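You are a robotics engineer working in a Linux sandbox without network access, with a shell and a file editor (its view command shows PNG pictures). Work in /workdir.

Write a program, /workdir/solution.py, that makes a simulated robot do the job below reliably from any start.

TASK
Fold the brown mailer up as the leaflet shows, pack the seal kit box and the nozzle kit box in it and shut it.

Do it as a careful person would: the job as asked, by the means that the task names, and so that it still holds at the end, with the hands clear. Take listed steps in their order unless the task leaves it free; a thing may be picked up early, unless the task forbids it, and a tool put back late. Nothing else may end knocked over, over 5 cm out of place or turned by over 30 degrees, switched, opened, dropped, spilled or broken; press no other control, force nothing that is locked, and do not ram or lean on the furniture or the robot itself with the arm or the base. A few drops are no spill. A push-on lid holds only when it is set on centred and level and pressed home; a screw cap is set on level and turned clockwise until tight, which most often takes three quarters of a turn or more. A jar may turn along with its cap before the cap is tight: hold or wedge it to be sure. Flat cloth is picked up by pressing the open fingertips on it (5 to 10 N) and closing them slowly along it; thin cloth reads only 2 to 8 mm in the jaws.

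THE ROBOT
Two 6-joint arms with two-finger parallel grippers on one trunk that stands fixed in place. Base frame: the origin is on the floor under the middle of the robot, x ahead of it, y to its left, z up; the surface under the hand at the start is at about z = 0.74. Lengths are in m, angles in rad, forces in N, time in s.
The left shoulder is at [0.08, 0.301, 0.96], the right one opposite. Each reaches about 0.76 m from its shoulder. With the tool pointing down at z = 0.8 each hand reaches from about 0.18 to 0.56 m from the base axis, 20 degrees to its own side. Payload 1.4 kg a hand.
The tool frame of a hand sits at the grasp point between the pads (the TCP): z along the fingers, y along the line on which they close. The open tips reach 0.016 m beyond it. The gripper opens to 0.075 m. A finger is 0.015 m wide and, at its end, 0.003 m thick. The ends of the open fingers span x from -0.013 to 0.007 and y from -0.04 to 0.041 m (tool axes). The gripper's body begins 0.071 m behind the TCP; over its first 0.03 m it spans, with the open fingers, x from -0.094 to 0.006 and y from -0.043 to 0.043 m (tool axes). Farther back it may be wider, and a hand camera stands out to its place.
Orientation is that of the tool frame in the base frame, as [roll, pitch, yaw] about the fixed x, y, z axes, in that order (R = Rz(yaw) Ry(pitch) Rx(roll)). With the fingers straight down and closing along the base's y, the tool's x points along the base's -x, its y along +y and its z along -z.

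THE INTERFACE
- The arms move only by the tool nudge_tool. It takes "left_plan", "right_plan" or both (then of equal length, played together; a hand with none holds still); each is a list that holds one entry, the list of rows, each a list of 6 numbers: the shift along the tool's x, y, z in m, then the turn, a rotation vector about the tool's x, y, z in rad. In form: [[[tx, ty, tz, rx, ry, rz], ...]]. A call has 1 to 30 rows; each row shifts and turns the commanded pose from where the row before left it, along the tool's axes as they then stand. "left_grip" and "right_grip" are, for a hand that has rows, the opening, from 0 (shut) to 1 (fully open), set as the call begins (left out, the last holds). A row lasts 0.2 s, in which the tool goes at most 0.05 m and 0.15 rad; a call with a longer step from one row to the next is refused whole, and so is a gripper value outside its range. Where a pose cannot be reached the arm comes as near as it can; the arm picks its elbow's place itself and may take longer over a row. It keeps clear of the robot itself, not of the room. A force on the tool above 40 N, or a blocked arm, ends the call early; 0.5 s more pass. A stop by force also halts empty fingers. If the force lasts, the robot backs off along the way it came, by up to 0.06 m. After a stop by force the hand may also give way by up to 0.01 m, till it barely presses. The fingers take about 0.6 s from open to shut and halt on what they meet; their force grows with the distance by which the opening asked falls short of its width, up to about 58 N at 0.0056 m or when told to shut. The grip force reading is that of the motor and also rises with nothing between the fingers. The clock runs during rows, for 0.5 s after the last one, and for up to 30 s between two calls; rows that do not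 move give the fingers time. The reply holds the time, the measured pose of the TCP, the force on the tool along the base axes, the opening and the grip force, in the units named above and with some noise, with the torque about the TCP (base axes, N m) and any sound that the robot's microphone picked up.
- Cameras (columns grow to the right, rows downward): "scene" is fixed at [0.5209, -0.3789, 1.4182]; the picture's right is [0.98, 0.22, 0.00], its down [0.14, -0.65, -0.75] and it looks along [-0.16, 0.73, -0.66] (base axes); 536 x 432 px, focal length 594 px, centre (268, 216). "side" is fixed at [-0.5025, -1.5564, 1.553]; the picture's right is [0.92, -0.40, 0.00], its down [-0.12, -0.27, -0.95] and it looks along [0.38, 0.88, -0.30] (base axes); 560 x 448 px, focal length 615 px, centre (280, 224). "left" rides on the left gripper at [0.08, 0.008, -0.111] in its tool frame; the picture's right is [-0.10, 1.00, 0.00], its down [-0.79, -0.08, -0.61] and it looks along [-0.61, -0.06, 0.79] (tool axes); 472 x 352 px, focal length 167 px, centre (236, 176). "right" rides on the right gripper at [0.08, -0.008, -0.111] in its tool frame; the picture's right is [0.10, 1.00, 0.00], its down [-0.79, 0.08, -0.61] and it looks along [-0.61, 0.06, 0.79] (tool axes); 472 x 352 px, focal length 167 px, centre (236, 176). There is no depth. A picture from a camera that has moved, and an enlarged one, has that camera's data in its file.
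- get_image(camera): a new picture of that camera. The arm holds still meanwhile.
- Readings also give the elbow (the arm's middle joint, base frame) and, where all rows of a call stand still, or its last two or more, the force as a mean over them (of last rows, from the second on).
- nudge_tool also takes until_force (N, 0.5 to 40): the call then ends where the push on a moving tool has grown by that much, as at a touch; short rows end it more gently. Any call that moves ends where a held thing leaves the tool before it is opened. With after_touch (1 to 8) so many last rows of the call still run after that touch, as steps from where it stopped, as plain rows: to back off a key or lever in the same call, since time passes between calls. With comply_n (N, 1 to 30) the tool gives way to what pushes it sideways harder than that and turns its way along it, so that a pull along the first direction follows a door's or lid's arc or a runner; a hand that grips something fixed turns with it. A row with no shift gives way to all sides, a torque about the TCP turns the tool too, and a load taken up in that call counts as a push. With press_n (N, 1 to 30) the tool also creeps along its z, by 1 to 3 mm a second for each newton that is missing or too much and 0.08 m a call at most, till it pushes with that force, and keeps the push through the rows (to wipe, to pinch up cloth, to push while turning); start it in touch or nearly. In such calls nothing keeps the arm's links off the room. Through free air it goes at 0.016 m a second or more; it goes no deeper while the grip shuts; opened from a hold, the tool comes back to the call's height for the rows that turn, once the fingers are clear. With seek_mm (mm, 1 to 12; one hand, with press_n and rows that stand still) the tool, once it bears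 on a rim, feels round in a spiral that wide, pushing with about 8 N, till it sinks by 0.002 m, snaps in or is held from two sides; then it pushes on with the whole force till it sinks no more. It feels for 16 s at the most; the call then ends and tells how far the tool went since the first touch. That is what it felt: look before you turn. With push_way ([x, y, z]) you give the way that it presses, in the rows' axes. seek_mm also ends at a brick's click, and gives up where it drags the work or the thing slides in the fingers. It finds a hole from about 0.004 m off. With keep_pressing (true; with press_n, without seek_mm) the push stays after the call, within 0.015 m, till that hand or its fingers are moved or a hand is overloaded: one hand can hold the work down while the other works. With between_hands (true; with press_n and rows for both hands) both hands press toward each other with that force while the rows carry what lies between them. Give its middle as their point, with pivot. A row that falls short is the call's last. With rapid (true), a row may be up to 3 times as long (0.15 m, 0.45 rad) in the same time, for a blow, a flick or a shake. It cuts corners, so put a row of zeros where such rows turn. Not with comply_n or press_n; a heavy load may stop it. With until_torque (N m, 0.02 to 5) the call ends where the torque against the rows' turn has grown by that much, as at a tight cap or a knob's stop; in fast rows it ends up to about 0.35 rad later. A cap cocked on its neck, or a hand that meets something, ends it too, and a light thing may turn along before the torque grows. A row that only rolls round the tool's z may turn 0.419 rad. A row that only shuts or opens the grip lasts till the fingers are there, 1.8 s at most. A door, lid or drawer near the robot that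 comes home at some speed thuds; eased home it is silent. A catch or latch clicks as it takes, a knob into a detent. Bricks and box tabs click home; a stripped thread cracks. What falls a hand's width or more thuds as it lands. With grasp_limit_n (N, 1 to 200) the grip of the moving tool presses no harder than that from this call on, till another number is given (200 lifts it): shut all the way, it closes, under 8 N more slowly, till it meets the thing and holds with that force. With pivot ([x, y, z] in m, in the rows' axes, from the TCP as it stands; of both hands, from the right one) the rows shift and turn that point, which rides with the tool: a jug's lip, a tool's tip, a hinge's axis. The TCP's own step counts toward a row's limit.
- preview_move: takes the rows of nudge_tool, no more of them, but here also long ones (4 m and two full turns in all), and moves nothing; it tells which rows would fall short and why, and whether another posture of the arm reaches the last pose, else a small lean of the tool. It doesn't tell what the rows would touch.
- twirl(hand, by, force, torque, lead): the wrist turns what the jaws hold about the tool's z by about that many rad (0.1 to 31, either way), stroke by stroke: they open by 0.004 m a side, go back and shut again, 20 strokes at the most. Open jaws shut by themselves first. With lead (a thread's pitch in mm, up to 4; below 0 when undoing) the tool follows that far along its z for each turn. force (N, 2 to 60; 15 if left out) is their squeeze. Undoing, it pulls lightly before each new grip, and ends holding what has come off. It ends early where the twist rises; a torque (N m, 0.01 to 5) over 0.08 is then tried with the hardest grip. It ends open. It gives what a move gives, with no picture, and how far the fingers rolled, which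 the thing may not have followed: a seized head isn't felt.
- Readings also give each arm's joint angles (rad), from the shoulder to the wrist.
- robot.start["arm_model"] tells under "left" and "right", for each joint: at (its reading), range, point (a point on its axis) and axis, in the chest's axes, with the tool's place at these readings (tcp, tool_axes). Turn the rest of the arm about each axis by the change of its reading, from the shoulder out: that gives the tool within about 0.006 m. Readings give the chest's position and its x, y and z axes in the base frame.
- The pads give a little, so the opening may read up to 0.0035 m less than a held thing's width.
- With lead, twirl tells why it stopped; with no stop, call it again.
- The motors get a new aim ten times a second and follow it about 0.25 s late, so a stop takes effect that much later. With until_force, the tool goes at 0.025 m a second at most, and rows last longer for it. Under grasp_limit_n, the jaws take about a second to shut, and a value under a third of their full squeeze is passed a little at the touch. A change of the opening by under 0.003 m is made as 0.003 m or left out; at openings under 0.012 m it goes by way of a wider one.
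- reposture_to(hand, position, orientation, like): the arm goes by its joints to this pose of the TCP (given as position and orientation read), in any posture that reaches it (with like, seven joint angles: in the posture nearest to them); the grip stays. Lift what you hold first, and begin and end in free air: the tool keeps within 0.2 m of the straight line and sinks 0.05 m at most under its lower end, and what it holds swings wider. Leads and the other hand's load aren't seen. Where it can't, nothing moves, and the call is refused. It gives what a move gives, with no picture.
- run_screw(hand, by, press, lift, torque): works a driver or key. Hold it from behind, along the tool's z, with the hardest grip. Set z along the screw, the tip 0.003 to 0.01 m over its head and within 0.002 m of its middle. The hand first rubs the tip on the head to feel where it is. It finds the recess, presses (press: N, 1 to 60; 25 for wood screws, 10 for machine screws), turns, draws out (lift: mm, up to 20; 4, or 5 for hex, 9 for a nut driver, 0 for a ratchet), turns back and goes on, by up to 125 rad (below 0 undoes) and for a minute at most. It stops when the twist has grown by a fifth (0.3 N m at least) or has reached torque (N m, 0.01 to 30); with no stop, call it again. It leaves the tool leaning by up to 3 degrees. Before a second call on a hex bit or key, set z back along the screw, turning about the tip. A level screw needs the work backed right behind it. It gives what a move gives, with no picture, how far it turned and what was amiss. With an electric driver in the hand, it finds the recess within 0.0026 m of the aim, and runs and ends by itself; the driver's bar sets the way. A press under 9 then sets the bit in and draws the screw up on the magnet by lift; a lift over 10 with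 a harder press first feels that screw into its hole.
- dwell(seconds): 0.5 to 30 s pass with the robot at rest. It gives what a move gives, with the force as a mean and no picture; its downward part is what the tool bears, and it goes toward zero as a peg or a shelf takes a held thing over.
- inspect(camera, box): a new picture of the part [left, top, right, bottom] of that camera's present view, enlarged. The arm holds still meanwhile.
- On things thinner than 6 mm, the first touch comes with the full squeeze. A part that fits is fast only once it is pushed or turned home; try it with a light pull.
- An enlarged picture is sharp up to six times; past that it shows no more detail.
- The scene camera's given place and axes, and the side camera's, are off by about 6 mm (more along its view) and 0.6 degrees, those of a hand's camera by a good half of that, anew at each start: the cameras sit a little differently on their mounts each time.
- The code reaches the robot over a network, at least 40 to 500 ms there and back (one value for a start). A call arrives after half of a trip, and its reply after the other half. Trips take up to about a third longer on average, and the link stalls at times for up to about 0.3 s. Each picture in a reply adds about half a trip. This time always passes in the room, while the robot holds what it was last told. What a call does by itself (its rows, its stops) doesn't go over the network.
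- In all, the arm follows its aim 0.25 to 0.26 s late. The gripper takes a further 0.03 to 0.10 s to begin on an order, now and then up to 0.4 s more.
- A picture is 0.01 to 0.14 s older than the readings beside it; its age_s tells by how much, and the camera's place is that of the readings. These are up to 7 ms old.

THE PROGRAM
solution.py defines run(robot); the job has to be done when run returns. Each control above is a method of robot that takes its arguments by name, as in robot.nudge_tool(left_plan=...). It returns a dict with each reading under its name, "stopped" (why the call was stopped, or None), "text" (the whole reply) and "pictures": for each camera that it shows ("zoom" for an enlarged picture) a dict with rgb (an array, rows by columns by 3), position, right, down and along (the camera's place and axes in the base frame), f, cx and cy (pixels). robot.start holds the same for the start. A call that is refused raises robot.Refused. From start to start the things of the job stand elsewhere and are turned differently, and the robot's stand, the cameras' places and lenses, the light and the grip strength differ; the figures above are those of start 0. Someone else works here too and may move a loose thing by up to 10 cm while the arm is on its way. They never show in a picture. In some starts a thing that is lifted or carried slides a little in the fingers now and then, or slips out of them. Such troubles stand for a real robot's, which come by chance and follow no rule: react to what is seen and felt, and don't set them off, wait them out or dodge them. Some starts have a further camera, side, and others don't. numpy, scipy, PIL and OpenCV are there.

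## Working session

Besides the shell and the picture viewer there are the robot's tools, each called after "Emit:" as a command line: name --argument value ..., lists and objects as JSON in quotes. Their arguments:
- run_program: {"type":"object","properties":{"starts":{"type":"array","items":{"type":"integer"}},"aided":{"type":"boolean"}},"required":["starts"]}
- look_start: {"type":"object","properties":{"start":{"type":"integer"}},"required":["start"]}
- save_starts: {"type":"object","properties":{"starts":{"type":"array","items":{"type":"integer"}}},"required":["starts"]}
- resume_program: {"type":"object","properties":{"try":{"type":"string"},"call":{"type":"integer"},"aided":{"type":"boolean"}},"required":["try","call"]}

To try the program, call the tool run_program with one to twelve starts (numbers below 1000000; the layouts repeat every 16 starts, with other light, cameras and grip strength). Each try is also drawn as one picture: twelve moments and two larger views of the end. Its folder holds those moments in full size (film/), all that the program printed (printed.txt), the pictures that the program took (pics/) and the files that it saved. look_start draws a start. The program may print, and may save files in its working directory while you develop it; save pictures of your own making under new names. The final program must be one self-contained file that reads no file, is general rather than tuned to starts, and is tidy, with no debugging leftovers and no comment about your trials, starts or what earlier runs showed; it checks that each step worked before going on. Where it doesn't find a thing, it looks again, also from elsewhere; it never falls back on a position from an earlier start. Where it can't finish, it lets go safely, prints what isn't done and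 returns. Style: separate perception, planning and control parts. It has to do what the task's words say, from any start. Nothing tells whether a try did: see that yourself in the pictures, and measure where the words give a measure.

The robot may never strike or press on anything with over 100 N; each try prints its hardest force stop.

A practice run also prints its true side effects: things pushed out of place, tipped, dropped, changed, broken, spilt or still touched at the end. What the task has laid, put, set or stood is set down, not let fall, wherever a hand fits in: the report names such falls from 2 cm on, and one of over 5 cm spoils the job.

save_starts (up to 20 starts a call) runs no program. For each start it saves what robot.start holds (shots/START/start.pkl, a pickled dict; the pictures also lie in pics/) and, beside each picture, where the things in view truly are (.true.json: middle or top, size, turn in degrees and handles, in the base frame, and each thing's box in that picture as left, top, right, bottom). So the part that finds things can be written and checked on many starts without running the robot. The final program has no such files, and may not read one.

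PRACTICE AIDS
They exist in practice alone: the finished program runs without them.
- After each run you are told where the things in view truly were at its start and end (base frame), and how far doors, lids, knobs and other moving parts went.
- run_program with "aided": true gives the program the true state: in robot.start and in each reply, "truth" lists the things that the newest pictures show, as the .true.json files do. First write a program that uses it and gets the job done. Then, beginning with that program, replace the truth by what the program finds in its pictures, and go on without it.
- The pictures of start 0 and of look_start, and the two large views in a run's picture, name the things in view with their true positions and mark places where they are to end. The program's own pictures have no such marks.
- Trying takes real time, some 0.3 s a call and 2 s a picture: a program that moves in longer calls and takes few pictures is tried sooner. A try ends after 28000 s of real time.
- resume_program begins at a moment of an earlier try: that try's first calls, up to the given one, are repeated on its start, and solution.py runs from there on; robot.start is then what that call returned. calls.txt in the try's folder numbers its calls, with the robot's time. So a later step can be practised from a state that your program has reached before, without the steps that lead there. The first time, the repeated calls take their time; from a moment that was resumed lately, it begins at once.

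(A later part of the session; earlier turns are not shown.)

```bash
cd /workdir; cat p/e_see.py
```

```text
# ======================================================================================
# Perception: pictures
# ======================================================================================

class View:
    """A picture with the true pose of its camera and what its colours show."""
    CARD, TABLE = .37, -.31         # log(red / blue) in white light

    def __init__(self, picture, camera, spread=(0, 0)):
        self.camera, self.f, self.centre = camera, picture["f"], vec(picture["cx"], picture["cy"]) - .5
        self.spread = np.repeat(vec(*spread), 3)        # how far the camera's pose may be off, in mm and degrees
        red, green, blue = np.log(cv2.GaussianBlur(picture["rgb"].astype(np.float32), (0, 0), .7) + 8).transpose(2, 0, 1)
        casts, some = np.arange(-.1, .24, .01), (red - blue)[::4, ::4]
        votes = [sum(np.sqrt((np.abs(some - cast - tone) < .03).sum()) for tone in (self.CARD, self.TABLE)) for cast in casts]
        self.warmth, self.light = red - blue - np.float32(casts[np.argmax(votes)]), (red + green + blue) / 3
        self.tint = green - (red + blue) / 2
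        self.card = (self.warmth > .19) & (self.warmth < .85) & (np.abs(self.tint - .07) < .13)
        self.table = (np.abs(self.warmth - self.TABLE) < .13) & (np.abs(self.tint - .02) < .09)
        self.white = (np.abs(self.warmth) < .18) & (self.light > np.median(self.light[self.table | self.card]) + .2)
        self.evidence = self.card.astype(np.float32) - self.table

    def pixels(self, points, camera=None):
        local = apply(inverse(self.camera if camera is None else camera), points)
        return self.centre + self.f * local[..., :2] / np.maximum(local[..., 2:], 1)

    @staticmethod
    def sample(image, pixels, outside=np.nan):
        return cv2.remap(image.astype(np.float32, copy=False), np.atleast_3d(pixels).astype(np.float32), None,
                         cv2.INTER_LINEAR, borderValue=outside)

    def from_above(self, image, cells, height=0.0):
        """The image laid out on a map of the plane at this height above the table."""
        points = np.concatenate([cells, np.full(cells.shape[:2] + (1,), TABLE_Z + height)], -1)
        return self.sample(image, self.pixels(points), 0)

    def steepness(self, cells):
        """How far the picture can be trusted for these cells of the table: not at all at a grazing angle."""
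        slope = (self.camera[2, 3] - TABLE_Z) / (np.linalg.norm(cells - place_of(self.camera)[:2], axis=-1) + 1)
        return np.clip(2 * slope - .6, 0, 1).astype(np.float32)

    def silhouette(self, solids, camera=None):
        """The pixels covered by convex solids, given by their corners."""
        mask = np.zeros(self.light.shape, np.uint8)
        for corners in np.rint(np.clip(self.pixels(solids, camera), -2e3, 2e3) * 16).astype(np.int32):
            cv2.fillConvexPoly(mask, cv2.convexHull(corners), 1, shift=4)
        return mask

    def covered(self, image, solids, camera):
        """The image summed over the silhouette of convex solids, in mm^2."""
        mask = self.silhouette(solids, camera)
        return cv2.mean(image, mask)[0] * cv2.countNonZero(mask) * (apply(inverse(camera), solids[0].mean(0))[2] / self.f) ** 2


def map_cells(cell, low=(-200, -900), high=(1100, 900)):
    """The middles of the cells of a map of the table's plane."""
    return np.stack(np.meshgrid(*(np.arange(a + cell / 2, b, cell) for a, b in zip(low, high)), indexing="ij"), -1)


def match_outline(evidence, cells, outline_at, yaws):
    """The pose at which an outline holds the most evidence and has the least round it, and its score (1 at best)."""
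    found = []
    for yaw in yaws:
        inside = (outline_at(yaw) > 0).astype(np.float32)
        pattern = 1.6 * inside - .6 * cv2.dilate(inside, np.ones((9, 9)))
        scores = cv2.matchTemplate(evidence, pattern, cv2.TM_CCORR) / np.abs(pattern).sum()
        found.append((scores.max(), *cells[tuple(np.add(np.unravel_index(scores.argmax(), scores.shape), len(pattern) // 2))], yaw))
    score, *place = max(found)
    return on_table(*vec(*place)), score


def draw_map(outlines, cell, yaw, reach):
    """Outlines as a map round their origin; each cell holds the number of its outline, counted from 1."""
    cells = np.zeros((2 * round(reach / cell) + 1,) * 2, np.uint8)
    for number, outline in enumerate(outlines, 1):
        corners = (outline @ turn(Z, yaw)[:2, :2].T)[:, ::-1] / cell + len(cells) // 2
        cv2.fillPoly(cells, [np.rint(corners * 16).astype(np.int32)], number, shift=4)
    return cells


def nudged(camera, change):
    return camera @ pose(change[:3], from_rotvec(np.radians(change[3:])))


# ======================================================================================
# Perception: the mailer
# ======================================================================================

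def blank_map(cell, yaw=0.0):
    return draw_map([panel.outline for panel in PANELS.values()], cell, yaw, 300)


def find_blank(views):
    """The pose of the flat blank that best explains these pictures, and how well they bear it out."""
    cells = map_cells(5)
    evidence = np.array([view.from_above(view.evidence, cells) for view in views])
    return match_outline(evidence.sum(0) / np.maximum(np.abs(evidence).sum(0), 1), cells, partial(blank_map, 5), range(-180, 180, 3))


class Rims:
    """Points along the outlines of the flat blank's panels, with the way out of the panel at each."""

    def __init__(self, step):
        rows = []
        for number, panel in enumerate(PANELS.values()):
            for a, b in zip(panel.outline, np.roll(panel.outline, -1, 0)):
                count = int(np.linalg.norm(b - a) / step)
                rows += [(number, *(a + (b - a) * (k + .5) / count), BOARD / 2, *unit(b - a)[::-1] * (1, -1), 0) for k in range(count)]
        rows = np.array(rows)
        self.owner, self.points, self.outward = rows[:, 0].astype(int), rows[:, 1:4], rows[:, 4:]

    def placed(self, poses, which=slice(None), lift=0.0):
        mine = poses[self.owner[which]]
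        return np.einsum("nij,nj->ni", mine[:, :3, :3], self.points[which] + np.multiply.outer(lift, Z)) + place_of(mine)

    def contours(self, poses, eye):
        """Those seen from here against something else: their numbers, the face that the contour lies on (as a lift),
        the way across the contour, and whether there is card behind it."""
        points, axes = self.placed(poses), poses[self.owner, :3, :3]
        outward, normal = np.einsum("nij,nj->ni", axes, self.outward), axes[..., 2]
        across = unit(np.cross(np.cross(normal, outward), points - eye))
        across *= np.where((across * outward).sum(1) < 0, -1, 1)[:, None]
        lift = np.sign((across * normal).sum(1)) * BOARD / 2
        before, behind = np.split(gap_to_card(poses, eye, np.vstack([points - outward, points + lift[:, None] * normal + 2.5 * across])), 2)
        which = np.flatnonzero((before > -4) & (behind > 8))
        return which, lift[which], across[which], np.isfinite(behind[which])


BLANK, RIMS = blank_map(1), Rims(5)
OUTLINES = np.array([np.c_[np.pad(panel.outline, ((0, 12 - len(panel.outline)), (0, 0)), "edge"), np.full(12, BOARD / 2)]
                     for panel in PANELS.values()])


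def gap_to_card(poses, eye, points):
    """How far beyond each point the line of sight first meets the card (below 0: in front of it)."""
    back = inverse(poses).astype(np.float32)
    start, way = apply(back, eye.astype(np.float32))[:, None], unit(points - eye).astype(np.float32) @ back[:, :3, :3].swapaxes(1, 2)
    length = (BOARD / 2 - start[..., 2]) / (way[..., 2] + np.float32(1e-7))
    cells = (np.clip(start[..., k] + length * way[..., k] + len(BLANK) / 2, 0, len(BLANK) - 1).astype(np.int32) for k in (0, 1))
    hit = BLANK[tuple(cells)] == np.arange(1, len(poses) + 1)[:, None]
    return np.where(hit, length, np.inf).min(0) - np.linalg.norm(points - eye, axis=1)


CREASES = list(PANELS)[1:]


class CardFit:
    """Fits the mailer to pictures. The values are x, y, yaw, the crease angles, and six for the error of each camera."""
    SHAPE = 3 + len(CREASES)

    def __init__(self, views, mailer, angles, place_spread=(0, 0), angle_spreads=None):
        self.views = views
        self.expected = np.r_[place_of(mailer)[:2], yaw_of(mailer), [angles.get(name, 0) for name in CREASES], np.zeros(6 * len(views))]
        self.spreads = np.r_[np.repeat(place_spread, (2, 1)), [(angle_spreads or {}).get(name, 0) for name in CREASES],
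                             np.ravel([view.spread for view in views])]
        self.values = self.expected.copy()

    @property
    def mailer(self):
        return on_table(*self.values[:3])

    @property
    def angles(self):
        return dict(zip(CREASES, self.values[3:]))

    @staticmethod
    def poses(values):
        return on_table(*values[:3]) @ np.array(list(panel_poses(dict(zip(CREASES, values[3:]))).values()))

    def cameras(self, values):
        return [nudged(view.camera, change) for view, change in zip(self.views, values[self.SHAPE:].reshape(-1, 6))]

    def overlap(self, values):
        """The area of the mailer's outline that shows as card, less that which shows as table (mm^2 a picture)."""
        solids = apply(self.poses(values), OUTLINES)
        return np.mean([view.covered(view.evidence, solids, camera) for view, camera in zip(self.views, self.cameras(values))])

    def likeness(self, values):
        """The overlap, with credit for the contours that run over other card where the pictures have an edge."""
        poses = self.poses(values)
        all_edges = [self.edges(view, camera, poses, 2) for view, camera in zip(self.views, self.cameras(values))]
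        return self.overlap(values) + 14 * np.mean([(edges.found - .35)[edges.on_card & edges.shown].sum() for edges in all_edges])

    def scan(self, index, candidates, score):
        trials = np.tile(self.values, (len(candidates), 1))
        trials[:, index] = candidates
        self.values = max(trials, key=score)

    def edges(self, view, camera, poses, reach):
        """Looks across each contour for its edge in the picture, up to `reach` pixels to either side."""
        which, lift, across, on_card = RIMS.contours(poses, place_of(camera))
        points = RIMS.placed(poses, which, lift)
        pixels = view.pixels(points, camera)
        normals = view.pixels(points + across, camera) - pixels
        scale, normals = np.linalg.norm(normals, axis=1), unit(normals)
        offsets = np.arange(-reach - 2.5, reach + 2.6, .5)
        lines = pixels[:, None] + offsets[:, None] * normals[:, None]
        warmth, light, card = (view.sample(image, lines) for image in (view.warmth, view.light, view.card))
        step = np.nan_to_num(np.where(on_card[:, None], 2 * np.abs(light[:, :-4] - light[:, 4:]), warmth[:, :-4] - warmth[:, 4:]))
        proper = (card[:, :-10] > .5) & np.where(on_card[:, None], card[:, 10:] > .5, card[:, 10:] < .5)
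        strength = np.where(proper, step[:, 3:-3], 0)
        best = (np.minimum(strength, .3) + .3 * strength) * np.exp(-.5 * (offsets[5:-5] / reach) ** 2)
        near = best.argmax(1)[:, None] + np.arange(1, 6)
        weights = np.maximum(np.take_along_axis(step, near, 1), 1e-4) ** 2
        shift = (weights * offsets[near + 2]).sum(1) / weights.sum(1)
        found = np.take_along_axis(strength, near[:, :1] - 1, 1)[:, 0] > .13
        return Edges(which, lift, normals, pixels + shift[:, None] * normals, scale, on_card, found, np.abs(view.sample(view.evidence, pixels[:, None] - 3 * normals[:, None], 0))[:, 0] > .5)

    def misses(self, values, all_edges):
        poses = self.poses(values)
        return np.concatenate([((view.pixels(RIMS.placed(poses, edges.which, edges.lift), camera) - edges.pixels) * edges.normals).sum(1)
                               for view, camera, edges in zip(self.views, self.cameras(values), all_edges)])

    def refine(self, reaches):
        """Draws the contours onto the edges, looking less far for them each time."""
        free = np.flatnonzero(self.spreads)
        for reach in reaches:
            poses = self.poses(self.values)
            all_edges = [self.edges(view, camera, poses, reach) for view, camera in zip(self.views, self.cameras(self.values))]
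            scale, on_card, found, shown = (np.concatenate([getattr(edges, name) for edges in all_edges]) for name in ("scale", "on_card", "found", "shown"))
            misses = self.misses(self.values, all_edges)
            slopes = np.array([self.misses(self.values + .02 * step, all_edges) - misses for step in np.eye(len(self.values))[free]]).T / .02
            change, noise = np.zeros(len(free)), np.hypot(.5, np.where(on_card, 1.5, .4) * scale)
            for _ in range(5):
                weights = found / (noise ** 2 + (misses + slopes @ change) ** 2 / max(1, reach / 5) ** 2) / 4
                information = (slopes.T * weights) @ slopes + np.diag(self.spreads[free] ** -2)
                change = -np.linalg.solve(information, (slopes.T * weights) @ misses + (self.values - self.expected)[free] / self.spreads[free] ** 2)
            self.values[free] += change
        self.doubts = np.zeros_like(self.values)
        self.doubts[free] = np.sqrt(np.diag(np.linalg.inv(information)))
        met = found & (np.abs(misses + slopes @ change) < 3 * noise)
        self.count, self.agreement = (met & ~on_card).sum(), (met & ~on_card).sum() / max(((shown | met) & ~on_card).sum(), 1)
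        self.all_edges, self.met = all_edges, met
        return self


@dataclass
class Edges:
    which: np.ndarray
    lift: np.ndarray
    normals: np.ndarray
    pixels: np.ndarray
    scale: np.ndarray
    on_card: np.ndarray
    found: np.ndarray
    shown: np.ndarray


def fit_mailer(views, guesses, loose):
    """Fits the mailer, starting from the best of some guesses at its place and shape; the first is the likeliest.

    The creases named in `loose` may have any angle.
    """
    spreads = {name: 25 if name in loose else 6 if name in ("front", "back") else 3 for name in CREASES}
    starts = [CardFit(views, mailer, angles, (20, 5), spreads) for mailer, angles in guesses]
    fit, shapes = max(starts, key=lambda fit: fit.overlap(fit.values) + 300 * (fit is starts[0])), slice(3, CardFit.SHAPE)

    def likely(values):
        return fit.likeness(values) - 60 * np.minimum(np.abs(values - starts[0].expected)[shapes] / 25, 2).sum()

    for span in (1, .35):
        for index, most in zip((0, 1, 2, 0, 1), (24, 24, 6, 12, 12)):
            fit.scan(index, fit.values[index] + most * span * np.linspace(-1, 1, 9), fit.overlap)
        if span == 1:
            fit.scan(shapes, np.unique([start.expected[shapes] for start in starts], axis=0), likely)
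        for name in loose:
            index = 3 + CREASES.index(name)
            fit.scan(index, np.r_[fit.values[index], np.arange(-10, 131, 7) if span == 1 else fit.values[index] + np.arange(-9, 10, 3)], likely)
    fit.expected = fit.values.copy()
    return fit.refine((10, 7, 5, 4, 3, 3))


def search_mailer(views, angles, near):
    """Places at which the mailer in this shape best covers the card's colour in the pictures."""
    x, y, yaw = grid(range(-150, 151, 12), range(-150, 151, 12), range(-60, 61, 8))
    places, points = near @ pose(np.c_[x, y, 0 * x], turn(Z, yaw)), card_points(angles)
    points = points[np.unique(np.floor(points / 30), axis=0, return_index=True)[1]]
    scores = sum(view.sample(cv2.GaussianBlur(view.evidence, (0, 0), view.f / 150), view.pixels(apply(places, points)), 0).sum(1) for view in views)
    for _ in range(3):
        yield places[scores.argmax()]
        scores[carry_length(places[scores.argmax()], places) < 50] = -np.inf


def locate_camera(view, blank):
    """Corrects the pose of a view's camera by the flat blank. Tells whether the picture allowed that."""
    fit = CardFit([view], blank, {})
    for span in (2, .6):
        for index in range(fit.SHAPE + 3, fit.SHAPE + 6):
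            fit.scan(index, fit.values[index] + fit.spreads[index] * np.linspace(-span, span, 13), fit.overlap)
    fit.refine((16, 12, 8, 6, 4, 3, 3))
    locate_camera.fit = fit
    if fit.count < 90 or fit.agreement < .75:
        return False
    view.camera = fit.cameras(fit.values)[0]
    return True


# ======================================================================================
# Perception: the kit boxes and whatever else is on the table
# ======================================================================================

@dataclass(eq=False)
class Kit:
    """A box to be packed. Its frame lies in the middle of its bottom, x along its length."""
    name: str
    size: tuple
    colour: callable        # tells which pixels of a view have the box's colour
    place: np.ndarray = None

    @property
    def corners(self):
        length, width, height = self.size
        return block((-length / 2, -width / 2, 0), (length / 2, width / 2, height))

    @property
    def outline(self):
        return apply(self.place, self.corners)

    def evidence(self, view):
        own = self.colour(view)
        label = view.white & (cv2.dilate(own.astype(np.uint8), np.ones((3, 3)), iterations=1 + int(view.f / 40)) > 0)
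        solid = ndimage.binary_fill_holes(cv2.morphologyEx((own | label).astype(np.uint8), cv2.MORPH_CLOSE, np.ones((3, 3))))
        return np.where(solid, 1, -np.abs(view.evidence) - .1).astype(np.float32)


def kit_boxes():
    return [Kit("seal kit box", (85, 48, 20), lambda view: (view.warmth < -.5) & (view.light > 3)),
            Kit("nozzle kit box", (95, 42, 20), lambda view: view.tint < -.14)]


def kit_candidates(kit, views, count=5):
    """Poses at which a kit box may lie flat on the table, the likeliest first."""
    cells, outline = map_cells(2.5), cv2.convexHull(kit.corners[:, :2].astype(np.float32))[:, 0]
    evidence = np.array([view.from_above(kit.evidence(view), cells, kit.size[2]) * view.steepness(cells) for view in views])
    evidence = evidence.sum(0) / np.maximum(np.abs(evidence).sum(0), 1)
    for _ in range(count):
        place, score = match_outline(evidence, cells, partial(draw_map, [outline], 2.5, reach=70), range(0, 180, 15))
        if score > .1:
            yield place
        evidence[np.linalg.norm(cells - place_of(place)[:2], axis=-1) < 50] = 0


def fit_kit(kit, views, place):
    """The pose nearby at which the box's outline best covers its colours, or None if no picture bears it out."""
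    def overlap(place, shown):
        return sum(view.covered(image, apply(place, kit.corners)[None], view.camera) for view, image in shown)

    def share(view, image):
        inside, around = (view.covered(np.maximum(image, 0), apply(place, kit.corners * scale)[None], view.camera) for scale in (1, (1.5, 1.9, 1)))
        return (2 * inside - around) / max(view.covered(np.ones_like(image), apply(place, kit.corners)[None], view.camera), 3000)

    shown = [(view, kit.evidence(view)) for view in views]
    for steps in ((8, 4), (2, 1, .5)):
        for step in steps:
            moves = [np.eye(4)] + [move for k in (-2, -1, 1, 2) for move in (pose(k * step * X), pose(k * step * Y), turn(Z, k * step))]
            for _ in range(4):
                place = max((place @ move for move in moves), key=lambda place: overlap(place, shown))
        log('    fit_kit', kit.name, xyw(place), np.array([100 * share(*pair) for pair in shown]))  #D
        shown = [pair for pair in shown if share(*pair) > .6]
    return place if shown else None


def bare_table(views, blank, kits, cell):
    """Maps of where the pictures show the bare table, and of where the flat blank and the kit boxes lie."""
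    cells, boxes = map_cells(cell / 4), np.reshape([apply(kit.place, kit.corners * (1.1, 1.2, 1.1)) for kit in kits], (-1, 8, 3))
    votes = sum(view.from_above(np.maximum(view.table, .5 * view.silhouette(boxes)), cells) for view in views)
    on_blank = (cells - place_of(blank)[:2]) @ blank[:2, :2] + len(BLANK) // 2
    covered = View.sample(cv2.dilate(BLANK, np.ones((13, 13))), on_blank[..., ::-1], 0) > 0
    for kit in kits:
        covered |= (np.abs((cells - place_of(kit.place)[:2]) @ kit.place[:2, :2]) < np.divide(kit.size[:2], 2) + 12).all(-1)
    seen = votes > (.8 if len(views) < 5 else 1.8)
    return [cv2.resize(mask.astype(np.float32), None, fx=.25, fy=.25, interpolation=cv2.INTER_AREA) > .75 for mask in (seen, seen | covered)]
```

```bash
cd /workdir; cat p/g_strokes.py | head -c 29000
```

```text
# ======================================================================================
# Planning: holding and moving the mailer
# ======================================================================================

UPRIGHT = 95        # a wall is stood up a little past the vertical


@lru_cache
def attitudes(most_lean=60):
    """Hand orientations all round, leaning up to so far from straight down, with their leans."""
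    rows = [(lean, toward, roll) for lean in np.arange(0, most_lean + 1, 10.0)
            for toward in np.linspace(0, 360, max(1, round(28 * sin(lean))), endpoint=False) for roll in range(0, 360, 15)]
    lean, toward, roll = np.array(rows).T
    return turn(heading(toward + 90), lean) @ turn(Z, roll) @ TOOL_DOWN, lean


def pins(spots, states, most_lean=40):
    """Ways to press on something with the shut fingertips. Each spot is a point, with a cost for pressing there."""
    axes, lean = (values[::2] for values in attitudes(most_lean))
    spot, which = (values.astype(int) for values in grid(range(len(spots)), range(len(axes))))
    spots, axes = vec(*spots)[spot], axes[which]
    corner = -np.clip(axes[:, 2, :3] * 8, -1, 1) * (TIP_HALF_WIDTH, TIP_THICKNESS, 0)
    tools = pose(spots[:, :3], axes) @ pose(-corner)
    return Strokes(np.repeat(tools[:, None], len(states), 1), 0, states, spots[:, 3] + (lean[which] / 45) ** 2,
                   touched=("floor",) + tuple(f"{side} {name}" for side in SIDES for name in ("outer", "top", "inner")), notes={"at": corner})


def edge_grasps(notes, y, outward):
    """Hand poses that take a panel of the flat blank by its faces, over an edge that runs along x."""
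    across = np.multiply.outer(notes["flip"], X)
    inward = np.broadcast_to(-outward * Y, across.shape)
    axes = np.stack([across, np.cross(inward, across), inward], -1)
    return pose(np.multiply.outer(notes["x"], X) + (0, y, BOARD / 2), axes) @ turn(Y, notes["pitch"])


def wall_pinches(states):
    """Ways to hold the mailer still by its front wall."""
    notes = dict(zip(("x", "flip", "pitch"), grid((-58, -45, -28, 28, 45, 58), (1, -1), range(-45, 46, 15))))
    tools = panel_poses({"front": 90})["front"] @ edge_grasps(notes, 24 - LID_Y, -1)
    return Strokes(np.repeat(tools[:, None], len(states), 1), 22, states, (notes["pitch"] / 45) ** 2, held=("front",))


@dataclass
class Lead(Step):
    """One hand takes the mailer by its raised front wall and leads it through places, given in its present frame."""
    places: np.ndarray
    name = "moving the mailer"

    def states(self):
        return [{**self.angles, "place": place} for place in self.places]

    def strokes(self):
        notes = dict(zip(("x", "flip", "pitch"), grid((-50, -28, 28, 50), (1, -1), (-30, -15, 0, 15, 30))))
        states = [{**state, "front": np.clip(state["front"], 80, 90)} for state in self.states()]
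        states = states[:1] + states + [{**states[-1], "front": UPRIGHT}] * 2
        tools = np.stack([panel_poses(state)["front"] @ edge_grasps(notes, 24 - LID_Y, -1) for state in states], 1)
        tools[:, [0, -1]] = tools[:, [0, -1]] @ pose(-40 * Z)
        return Strokes(tools, 26, states, (notes["pitch"] / 35) ** 2 + (notes["x"] / 100) ** 2, held=("front",), notes=notes)

    def outcome(self):
        return {"front": 87}


class Shove(Lead):
    """While no wall stands, the fingertips press on the floor panel and slide the blank along without turning it."""

    def strokes(self):
        states = self.states()
        states = states[:1] + states + states[-1:]
        strokes = pins([(x, 35, BOARD, abs(x) / 100) for x in (0, -50, 50)], states)
        strokes.tools = np.array([state["place"] for state in states]) @ strokes.tools
        strokes.tools[:, [0, -1]] = pose(20 * Z) @ strokes.tools[:, [0, -1]]
        return strokes

    def outcome(self):
        return {}


@dataclass
class Rock(Lead):
    """The mailer is tipped onto one side, which bends that side's crease against the table, so a finger fits under it."""
    side: str
    places: np.ndarray = field(init=False)
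    TILTS = np.array([0, 1, 2, 3, 4, 3, 2, 1, 0]) * 13.5

    def __post_init__(self):
        edge = vec(SIDES[self.side] * OUTER_X, 0, 0)
        self.name = f"raising the {self.side} side wall"
        self.places = pose(edge + np.outer(np.minimum(self.TILTS / 5, 3), Z)) @ turn(Y, SIDES[self.side] * self.TILTS) @ pose(-edge)

    def states(self):
        return [{**state, self.side + " outer": max(tilt, state[self.side + " outer"])} for state, tilt in zip(super().states(), self.TILTS)]

    def outcome(self):
        return {"front": 87, self.side + " outer": 15}

    def done(self, scene):
        return scene.angles[self.side + " outer"] > 8


# ======================================================================================
# Planning: the strokes that fold the card
# ======================================================================================

def sprung_back(bend):
    """The angle at which a crease comes to rest after being held at this one."""
    return .65 * max(bend - 12, 0)


@dataclass
class Roll(Step):
    """One hand raises a flap: a finger pins the card behind the crease while the other carries the edge round.

    The hand leans over and back several times, and takes the edge higher up on its finger each time.
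    """
    flap: str
    length: float           # from the crease to the edge that is pushed
    spots: tuple            # places along the crease
    END = 140

    @property
    def name(self):
        return f"raising the {self.flap} flap"

    @property
    def rest(self):
        return max(self.angles[self.flap], 0)

    def raised(self, angle):
        return replace(self, angles={**self.angles, self.flap: angle})

    @property
    def behind(self):
        """How far behind the crease the card is pinned."""
        return min(FULL_OPENING - 4.5 - self.length * cos(max(self.rest - 12, 0)), 20)

    def carried(self, lean):
        """The angle to which the flap is carried if its edge does not slide on the finger."""
        return min(self.END, lean + np.degrees(np.arcsin(min(1, sin(self.rest) + self.behind / self.length * sin(lean)))))

    def opening(self, lean, angle):
        return max(self.behind * cos(lean) + self.length * cos(angle - lean), BOARD)

    def tool(self, notes, lean, opening, height=0.0):
        """The hand's pose, and the point of it that pins the card."""
        panel = PANELS[self.flap]
        spot, flip, pitch = (np.asarray(notes[name]) for name in ("spot", "flip", "pitch"))
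        across = np.multiply.outer(flip, panel.axis)
        upright = pose(axes=np.stack([across, np.cross(-Z, across), np.broadcast_to(-Z, across.shape)], -1))
        pin = np.stack([TIP_HALF_WIDTH * np.sign(pitch), -np.sign(upright[..., :3, 1] @ panel.out) * opening / 2, 0 * flip], -1)
        on_card = panel.pivot - self.behind * panel.out + np.multiply.outer(spot, np.abs(panel.axis)) + (BOARD / 2 + height) * Z
        return pose(on_card) @ turn(panel.axis, lean) @ upright @ turn(Y, -pitch) @ pose(-pin), pin

    def leaning(self, lean):
        notes = dict(zip(("spot", "flip", "pitch", "lean"), grid(self.spots, (1, -1), np.arange(-40, 46, 5), [lean])))
        rest, end = sprung_back(self.END), lean + 88
        last = self.raised(rest / 2)
        stations = [(self, 0, FULL_OPENING, 30, self.rest), (self, -3, FULL_OPENING, 0, self.rest),
                    (self, lean, self.opening(lean, lean), 0, lean), (last, 0, FULL_OPENING, 0, last.rest),
                    (last, lean, last.opening(lean, end), 0, end), (last, lean / 2, FULL_OPENING, 5, rest)]
        return Strokes(np.stack([station[0].tool(notes, *station[1:4])[0] for station in stations], 1),
                       [station[2] for station in stations], [self.raised(station[4]).angles for station in stations],
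                       (notes["pitch"] / 35) ** 2 + (52 - lean) / 7, held=(PANELS[self.flap].parent, self.flap), notes=notes)

    @cached_property
    def options(self):
        return clear_of_card(self.leaning(51)) + clear_of_card(self.leaning(45)) + clear_of_card(self.leaning(39)), None

    def outcome(self):
        return {self.flap: sprung_back(self.END)}

    def done(self, scene):
        return max(scene.angles[self.flap], scene.angles["back"] if self.flap == "tuck" else 0) > 58


@dataclass
class Hoist(Step):
    """One hand takes the raised tuck flap, draws the lid and the back wall up by it and bows the wall over."""
    name = "raising the back wall"
    DEPTH = 30
    FARTHEST = 8            # the station at which the crease is left to set

    def stations(self, lean):
        """Angles of back wall, lid and tuck flap, and the force across the lid."""
        way = [(self.angles["back"], 0, lean, 0), (15, 6, lean, 1), (35, 7, lean, 1.2), (55, 7, lean, 1.3), (75, 7, lean / 2, 1.4),
               (95, 6, 0, 1.6), (114, 5, 5, 1.8), (130, 5, 15, 1.9), (146, 5, 28, 2), (115, 2, 12, .8), (88, 0, 0, 0)]
        return [(back, lid, 90 + lean - back - lid, force) for back, lid, lean, force in way]

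    def state(self, station):
        return {**self.angles, **dict(zip(("back", "lid", "tuck"), station))}

    def tool(self, notes, station):
        return panel_poses(self.state(station))["tuck"] @ edge_grasps(notes, TUCK_END - self.DEPTH, 1)

    @staticmethod
    def force(station):
        return apply(turn(X, station[0] + station[1]), (0, .5, station[3]))

    def leaning(self, lean):
        notes = dict(zip(("x", "flip", "pitch"), grid((-30, 0, 30), (1, -1), (-30, -15, 0, 15, 30))))
        notes["lean"] = np.full(len(notes["x"]), float(lean))
        stations = self.stations(lean)
        stations = stations[:1] + stations + stations[-1:]
        tools = np.stack([self.tool(notes, station) for station in stations], 1)
        tools[:, [0, -1]] = tools[:, [0, -1]] @ pose(-(self.DEPTH + 10) * Z)
        return Strokes(tools, [56, 56] + [BOARD] * (len(stations) - 3) + [30], [self.state(station) for station in stations],
                       (notes["pitch"] / 30) ** 2 + (notes["x"] / 40) ** 2 + (lean / 30) ** 2, held=("tuck",), notes=notes)

    def strokes(self):
        return self.leaning(0) + self.leaning(12) + self.leaning(-10)

    def holds(self, states):
        return pins([(s * x, y, BOARD, (x - 130) / 20 - y / 100) for s in (1, -1) for x in (130, 138) for y in (-32, -18)], states[6:10])

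    def outcome(self):
        return {"back": 82, "lid": 0, "tuck": 0}

    def done(self, scene):
        return scene.angles["back"] > 58


def crease_moment(flap, angle, rest):
    """What it takes to hold a crease at this angle, in N mm."""
    panel = PANELS[flap]
    length = np.ptp(panel.outline[np.abs((panel.outline - panel.hinge) @ panel.outward) < 2] @ panel.axis[:2])
    return .022 * length * max(0, angle - max(rest, sprung_back(angle)))


def shank(pad, back):
    """Points along the edges of the lower part of the fingers; pad and back scale a finger's thickness along y."""
    return np.vstack([along_edges([(x0, y * TIP_THICKNESS, 0), (x1, y * 7.5, -31), (x2, y * 16, -63)], 3.5, False)
                      for x0, x1, x2 in ((6.3, 6.3, 6.3), (-6, -31, -63)) for y in (pad, back)])


def from_behind(flap, place, axes, spot, points, gap=0.0):
    """Poses with these axes at which the points just touch the outer face of a panel, their origin behind `spot`."""
    axes = pose(axes=inverse(place) @ axes)
    points = points @ axes[..., :3, :3].swapaxes(-1, -2)
    depth = np.where(PANELS[flap].covers(points[..., :2] + spot[..., None, :]), points[..., 2], 0).max(-1)
    return place @ pose(np.concatenate([spot, -(depth + gap)[..., None]], -1), axes)


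@dataclass
class Sweep(Step):
    """The shut fingers push a flap round its crease from behind while the other hand holds the card down.

    Each kind of flap has its `spots`, the points of the flat blank at which the fingertips may push.
    """
    flap: str
    END, BEYOND, PRESS = 140, 10, 0         # the bend that is planned for, how far past it the hand aims, the last push

    @property
    def name(self):
        return f"folding the {self.flap}"

    @property
    def side(self):
        return SIDES[self.flap.split()[0]]

    def state(self, angle):
        return {**self.angles, self.flap: angle}

    def axes(self, notes, angle):
        crease = panel_poses(self.angles)[self.flap][:3, :3] @ PANELS[self.flap].axis
        return turn(crease, notes["follow"] * (angle - self.angles[self.flap])) @ notes["axes"]

    def tool(self, notes, angle, gap=0.0):
        return from_behind(self.flap, panel_poses(self.state(angle))[self.flap], self.axes(notes, angle), notes["spot"], shank(1, -1), gap)

    def normal(self, angle):
        return panel_poses(self.state(angle))[self.flap][:3, 2]

    def force(self, notes, angle):
        panel = PANELS[self.flap]
        lever = (notes["spot"] - panel.hinge) @ panel.outward
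        return crease_moment(self.flap, angle, self.angles[self.flap]) / lever * self.normal(angle)

    def strokes(self):
        (axes, _), spots = attitudes(), vec(*self.spots())
        which, spot, follow = grid(range(len(axes)), range(len(spots)), (0, .2, .4, .6))
        notes = {"axes": axes[which.astype(int)], "spot": spots[spot.astype(int)], "follow": follow}
        stations = [(self.angles[self.flap], 8)] + [(angle, 0) for angle in np.linspace(self.angles[self.flap], self.END, 5)]
        tips_lead = np.all([self.axes(notes, angle)[:, :3, 2] @ self.normal(angle) > sin(np.interp(angle, (0, 110), (-25, 12)))
                            for angle, _ in stations], 0)
        notes = {name: values[tips_lead] for name, values in notes.items()}
        tools = np.stack([self.tool(notes, *station) for station in stations], 1)
        return Strokes(tools, 0, [self.state(angle) for angle, _ in stations],
                       (1 + tools[:, :, 2, 2]).mean(1) + .2 * spot[tips_lead] + .5 * notes["follow"], held=(self.flap,), notes=notes)

    def outcome(self):
        return {self.flap: 88}

    def done(self, scene):
        return scene.angles[self.flap] > 76


class Crease(Sweep):
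    """The front or back wall is pressed far over, so that it will stay upright."""
    END, BEYOND, PRESS, SHOWS = 148, 0, 18, False

    @property
    def name(self):
        return f"creasing the {self.flap} wall"

    def spots(self):
        return [(x, 104 * PANELS[self.flap].outward[1]) for x in (60, -60, 25, -25)]

    def holds(self, states):
        return pins([(x, y, BOARD, 0) for x in (-140, -130, 130, 140) for y in (-32, -18, 0, 18, 32)], states[1::2])


class Ear(Sweep):
    def spots(self):
        return [(122 * self.side, y * PANELS[PANELS[self.flap].parent].outward[1]) for y in (63, 70)]

    def holds(self, states):
        return pins([(-self.side * x, y, BOARD, x / 200) for x in (35, 55, 70) for y in (-20, -5, 10)], states[1::2])


class Wing(Sweep):
    BEYOND = 16

    def spots(self):
        return [(119 * self.side, 156), (122 * self.side, 166)]

    def holds(self, states):
        return wall_pinches(states[1::2])

    def done(self, scene):
        return scene.angles[self.flap] > 82


@dataclass
class Stand(Step):
    """One hand stands the back wall upright by one of its ears."""
    name = "standing the back wall upright"
    SHOWS = False

    def by_ear(self, side):
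        notes = dict(zip(("x", "flip", "pitch"), grid(SIDES[side] * vec(112, 119), (1, -1), range(-60, 61, 5))))
        states = [self.angles] * 2 + [{**self.angles, "back": angle} for angle in ((self.angles["back"] + UPRIGHT) / 2, UPRIGHT, UPRIGHT)]
        tools = np.stack([panel_poses(state)[side + " back ear"] @ edge_grasps(notes, 91, 1) for state in states], 1)
        tools[:, [0, -1]] = tools[:, [0, -1]] @ pose(-32 * Z)
        return Strokes(tools, (24, 24, BOARD, BOARD, 24), states, (1 + tools[:, :, 2, 2]).mean(1),
                       held=tuple(name for name in PANELS if "ear" in name), notes=notes)

    def strokes(self):
        return self.by_ear("left") + self.by_ear("right")

    def outcome(self):
        return {"back": 87}

    def done(self, scene):
        return scene.angles["back"] > 83


@dataclass
class Wrap(Step):
    """One finger scoops a side up and rolls its inner wall over; the other backs the outer wall for the pinch."""
    side: str
    HELD_UNTIL = -1

    @property
    def name(self):
        return f"rolling in the {self.side} side wall"

    def stations(self):
        """Angle of the outer wall, fold of the inner wall against it, the hand's lean, and its opening unless that follows."""
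        rise = [(outer, 0, lean, 0) for outer, lean in np.linspace((self.angles[self.side + " outer"], 55), (92, 45), 6)]
        return rise + [(92, 15, 45, 25), (91, 35, 45, 55), (90, 55, 45, 75), (90, 74, 45, None), (90, 90, 40, None),
                       (90, 105, 34, None), (90, 120, 27, None), (90, 135, 18, None), (90, 150, 8, None),
                       (90, 160, 5, None), (90, 167, 3, None), (90, 174, 1, None), (90, 180, 0, None)]

    def state(self, station):
        top = np.interp(station[1], (0, 110, 160, 180), (0, 98, 98, 90))
        return {**self.angles, self.side + " outer": station[0], self.side + " top": top, self.side + " inner": station[1] - top}

    def tool(self, notes, station, gap=0.0):
        """The hand's pose and opening."""
        s, (_, _, lean, opening), flip, flap = SIDES[self.side], station, np.asarray(notes["flip"]), self.side + " inner"
        axes = turn(Y, s * lean) @ turn(Z, 90 * s * flip) @ TOOL_DOWN @ turn(Y, notes["pitch"])
        reach = np.interp(station[1], (120, 150), (199, 214))      # pushed high up, the tab would jam on the floor
        spot = np.stack([np.full(flip.shape, s * reach), notes["y"]], -1)
        finger = shank(0, 1) * np.stack([flip ** 0, flip, flip ** 0], -1)[..., None, :]
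        tool = from_behind(flap, panel_poses(self.state(station))[flap], axes, spot, finger, gap)
        if opening is None:
            opening = np.minimum((OUTER_X + BOARD / 2 - s * tool[..., 0, 3]) / cos(lean), FULL_OPENING)
        return tool @ pose(np.multiply.outer(-flip * opening / 2, Y)), opening + 0 * flip

    def force(self, station):
        outer, fold, _, opening = station
        return turn(PANELS[self.side + " outer"].axis, outer + fold)[:3, 2] * (0 if opening is None else 1.8 if fold else .7)

    def rolled(self, tool, angle):
        """The pinching hand, rolled inward about the wall's top edge. That drags the inner wall down into its slot."""
        edge = vec(SIDES[self.side] * (OUTER_X + BOARD / 2), 0, WALL_HEIGHT + BOARD / 2)
        return pose(edge) @ turn(Y, -SIDES[self.side] * angle) @ pose(-edge) @ tool

    def strokes(self):
        notes = dict(zip(("y", "flip", "pitch"), grid(range(-24, 13, 3), (1, -1), range(-40, 41, 5))))
        stations = self.stations()[::2]
        tools, openings = (np.stack(part, 1) for part in zip(self.tool(notes, stations[0], 7), *(self.tool(notes, station) for station in stations)))
        tools = np.concatenate([pose(35 * SIDES[self.side] * X + 8 * Z) @ tools[:, :1], tools, self.rolled(tools[:, -1:], 10)], 1)
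        states = [self.angles] * 2 + [self.state(station) for station in stations + stations[-1:]]
        return Strokes(tools, np.c_[openings[:, 0], openings, openings[:, -1] + 20], states,
                       (notes["pitch"] / 35) ** 2 + (notes["y"] / 30) ** 2, touched=("floor",),
                       held=tuple(f"{self.side} {name}" for name in ("outer", "top", "inner", "front ear", "back ear")), notes=notes)

    def holds(self, states):
        return wall_pinches(states[2::3])

    def outcome(self):
        return {f"{self.side} {name}": 90 for name in ("outer", "top", "inner", "front ear", "back ear")} | {"front": 90, "back": 90}

    def done(self, scene):
        outer, top, inner = (scene.angles[f"{self.side} {name}"] for name in ("outer", "top", "inner"))
        return outer > 80 and outer + top + inner > 255


@dataclass
class Seat(Step):
    """The fingertips press on a rolled side wall, so that its tab goes all the way into the slot."""
    side: str
    SHOWS = False
    done, outcome = Wrap.done, Wrap.outcome

    @property
    def name(self):
        return f"locking the {self.side} side wall"

    def strokes(self):
        strokes = pins([(SIDES[self.side] * 83, y, 67, abs(y) / 50) for y in (0, -10, 10)], [self.angles] * 2)
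        strokes.tools[:, 0] = pose(10 * Z) @ strokes.tools[:, 0]
        return replace(strokes, cost=strokes.cost + 2 * (1 - np.abs(strokes.tools[:, 0, 0, 0])))


@dataclass
class Tuck(Step):
    """One hand shuts the lid. The back of one finger buckles the tuck flap forward and its tip presses it under.

    The other finger closes in on the lid, and the wedge between them is led down till the flap is inside the front wall.
    The first finger then lets go, and the second presses the lid home.
    """
    name = "shutting the lid"
    REACH = 39              # from the flap's crease to the fingertip
    FLAT = 50               # the hand's lean while the finger lies on the flap's edge

    def stations(self):
        """Angles of the lid and the tuck flap, the hand's lean, the gap behind the lid, and the downward force."""
        lid, tuck, flat = self.angles["lid"], self.angles["tuck"], self.FLAT
        curl = [(lid, tuck, flat, 75, 0), (6, 18, flat, 75, 1.3), (7, 36, flat, 75, 1.8), (8, 55, flat, 75, 2.2), (11, 72, flat - 4, 75, 2.8),
                (14, 88, 28, 40, 3.3), (17, 103, 10, 14, 3.9), (20, 114, -4, 4, 4.5)]
        lower = [(lid, 122, lid - 29, 0, force) for lid, force in ((25, 5), (35, 5), (45, 4.4), (55, 4.2), (63, 4.2))]
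        return [station for station in curl if station[1] >= tuck] + lower + [(64, 102, 20, 0, 5.5), (66, 101, 8, 0, 5.5), (78, 96, 0, 0, 6), (92, 88, 0, 0, 7)]

    def state(self, station):
        wings = {side + " wing": max(self.angles[side + " wing"], 90 if station[0] > 20 else 0) for side in SIDES}
        return {**self.angles, **wings, "lid": station[0], "tuck": station[1]}

    def tool(self, notes, station, lift=0.0):
        """The hand's pose, its opening, and the point of it that bears on the card."""
        lid, tuck, lean, gap, _ = station
        poses, flip = panel_poses(self.state(station)), np.asarray(notes["flip"])
        if lid > 63:
            spot, opening, finger = apply(poses["lid"], (0, TUCK_Y - self.REACH, 0)), np.interp(lid, (64, 66), (56, FULL_OPENING)), 1
        else:
            slope, beyond = max(lean + 9.5 - lid - tuck, 0), TUCK_END - TUCK_Y - self.REACH
            spot = apply(poses["tuck"], (0, TUCK_END - beyond * cos(slope), -beyond * sin(slope))) + TIP_THICKNESS * sin(max(lean, 0)) * Z
            opening, finger = min(apply(inverse(poses["lid"]), spot)[2] / max(cos(lid - lean), .1) + gap, 56), -1
        at = np.stack([TIP_HALF_WIDTH * np.sign(notes["pitch"]), finger * flip * opening / 2, 0 * flip], -1)
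        axes = turn(X, lean) @ turn(Z, 90 - 90 * flip) @ TOOL_DOWN @ turn(Y, -notes["pitch"])
        return pose(spot + np.multiply.outer(notes["x"], X) + lift * Z) @ axes @ pose(-at), opening, at

    def strokes(self):
        notes = dict(zip(("x", "flip", "pitch"), grid((-20, 0, 20), (1, -1), range(-30, 31, 10))))
        stations = self.stations()
        stations = [(stations[0], 14)] + [(station, 0) for station in stations] + [(stations[-1], 20)]
        tools, openings, _ = zip(*(self.tool(notes, *station) for station in stations))
        return Strokes(np.stack(tools, 1), openings, [self.state(station) for station, _ in stations],
                       (notes["pitch"] / 20) ** 2 + (notes["x"] / 30) ** 2, held=("tuck", "lid", "front"), notes=notes)

    def outcome(self):
        return {"lid": 90, "tuck": 90, "left wing": 90, "right wing": 90}

    def done(self, scene):
        return scene.angles["lid"] > 85 and scene.angles["tuck"] > 80


# ======================================================================================
# Planning: packing
# ======================================================================================

@dataclass
class Pack(Step):
    """One hand takes a kit box across its width and lays it in the middle of the mailer, `level` above its floor."""
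    kit: Kit
    level: float

    @property
    def name(self):
        return f"packing the {self.kit.name}"

    def strokes(self):
        """The way down into the mailer and out again. The notes hold each grasp, in the frame of the box."""
        flip, pitch, about = grid((0, 180), range(-50, 51, 5), (0, 180))
        grasps = pose(np.multiply.outer(5 + TIP_HALF_WIDTH * np.abs(sin(pitch)), Z)) @ turn(Z, flip) @ TOOL_DOWN @ turn(Y, pitch)
        placed, width = pose((0, -3, BOARD + self.level), turn(Z, about)) @ grasps, self.kit.size[1]
        over = pose((0, -9, 72 - self.level)) @ placed
        return Strokes(np.stack([over, placed, placed, over], 1), (width, width, width + 8, width + 8), [self.angles] * 4,
                       (pitch / 35) ** 2, touched=("floor",), notes={"grasp": grasps})

    def taking(self, scene):
        """The candidates, each begun with the way down onto the box where it lies."""
        strokes = self.options[0]
        taken = inverse(scene.mailer) @ self.kit.place @ strokes.notes["grasp"]
        return replace(strokes, tools=np.concatenate([np.stack([pose(45 * Z) @ taken, taken], 1), strokes.tools], 1),
                       openings=np.r_[FULL_OPENING, FULL_OPENING, strokes.openings[0]], states=[self.angles] * 6)

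    def takers(self, scene):
        """For each hand, the candidates with a grasp that it can make if the mailer is not in the way."""
        strokes, scene = self.taking(scene), scene.without(self.kit)
        down = replace(strokes, tools=strokes.tools[:, :2], openings=FULL_OPENING, notes={"number": np.arange(len(strokes))})
        kept = {hand: clear_of_room(within_reach(down, hand, scene.mailer), hand, scene) for hand in HANDS}
        return {hand: replace(self.options[0][some.notes["number"]], cost=some.cost) for hand, some in kept.items()}

    def rate(self, places, scene):
        return np.min([rough_cost(strokes, hand, places, scene.ground) for hand, strokes in self.takers(scene).items()], 0)

    def choose(self, scene):
        strokes = clear_of_card(self.taking(scene))
        return cheapest(Choice(hand, feasible(strokes, hand, scene.without(self.kit))[:1]) for hand in HANDS)

    def done(self, scene):
        return self.kit not in scene.kits


@dataclass
class Drag(Step):
    """The fingertips press on a kit box that cannot be taken where it lies, and draw it to a better place."""
    kit: Kit

    @property
    def name(self):
        return f"drawing the {self.kit.name} nearer"

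    def strokes(self):
        return pins([(0, 0, 300, 0)], [self.angles] * 2)

    def rate(self, places, scene):
        return np.zeros(len(places))

    def shifts(self, scene):
        """Shifts along a clear way to a place within easy reach and with room round it, the best first."""
        x, y = grid(*[range(-300, 301, 20)] * 2)
        shifts, ground = np.c_[x, y, 0 * x], scene.without(self.kit).ground.with_blocks(blocks(scene.points()))
        rim = apply(self.kit.place, along_edges(self.kit.corners[[0, 2, 6, 4]], 15))
        ways = rim + np.linspace(0, 1, 12)[:, None, None] * shifts[:, None, None]
        room = np.minimum(ground.at(ground.room, ways), ground.at(ground.support, ways)).min(-1)
        reach = np.min([np.linalg.norm((place_of(self.kit.place) + shifts - SHOULDER[hand])[:, :2], axis=1) for hand in HANDS], 0)
        cost = np.hypot(x, y) / 200 + np.maximum(np.abs(reach - 390) - 90, 0) / 25 + np.maximum(70 - room[:, -1], 0) / 20
        cost[(room.min(1) < min(room[0, 0], 20)) | (np.hypot(x, y) < 30)] = np.inf
        return [(shifts[number], cost[number]) for number in np.argsort(cost)[:40:4] if np.isfinite(cost[number])]

    def choose(self, scene):
        middle = apply(self.kit.place, (0, 0, self.kit.size[2]))
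        for shift, cost in self.shifts(scene):
            lead = np.clip(unit(shift) @ self.kit.place[:3, :3] * 40, *np.outer((-.5, .5), np.subtract(self.kit.size, 26))) * (1, 1, 0)
            presses = pins([(*(middle + self.kit.place[:3, :3] @ lead), cost)], [self.angles] * 6, 80)
            way = np.array([25 * Z, 0 * Z, shift / 3, shift * 2 / 3, shift, shift + 25 * Z])
            strokes = clear_of_card(replace(presses, tools=inverse(scene.mailer) @ pose(way) @ presses.tools))
            choice = cheapest(Choice(hand, feasible(strokes, hand, scene.without(self.kit))[:1]) for hand in HANDS)
            if choice:
                return choice
        return None

    def done(self, scene):
        takers = Pack(self.kit, 0, angles=scene.angles).takers(scene) if self.kit in scene.kits else None
        return not takers or any((strokes.cost < 3).any() for strokes in takers.values())


# ==================================
```

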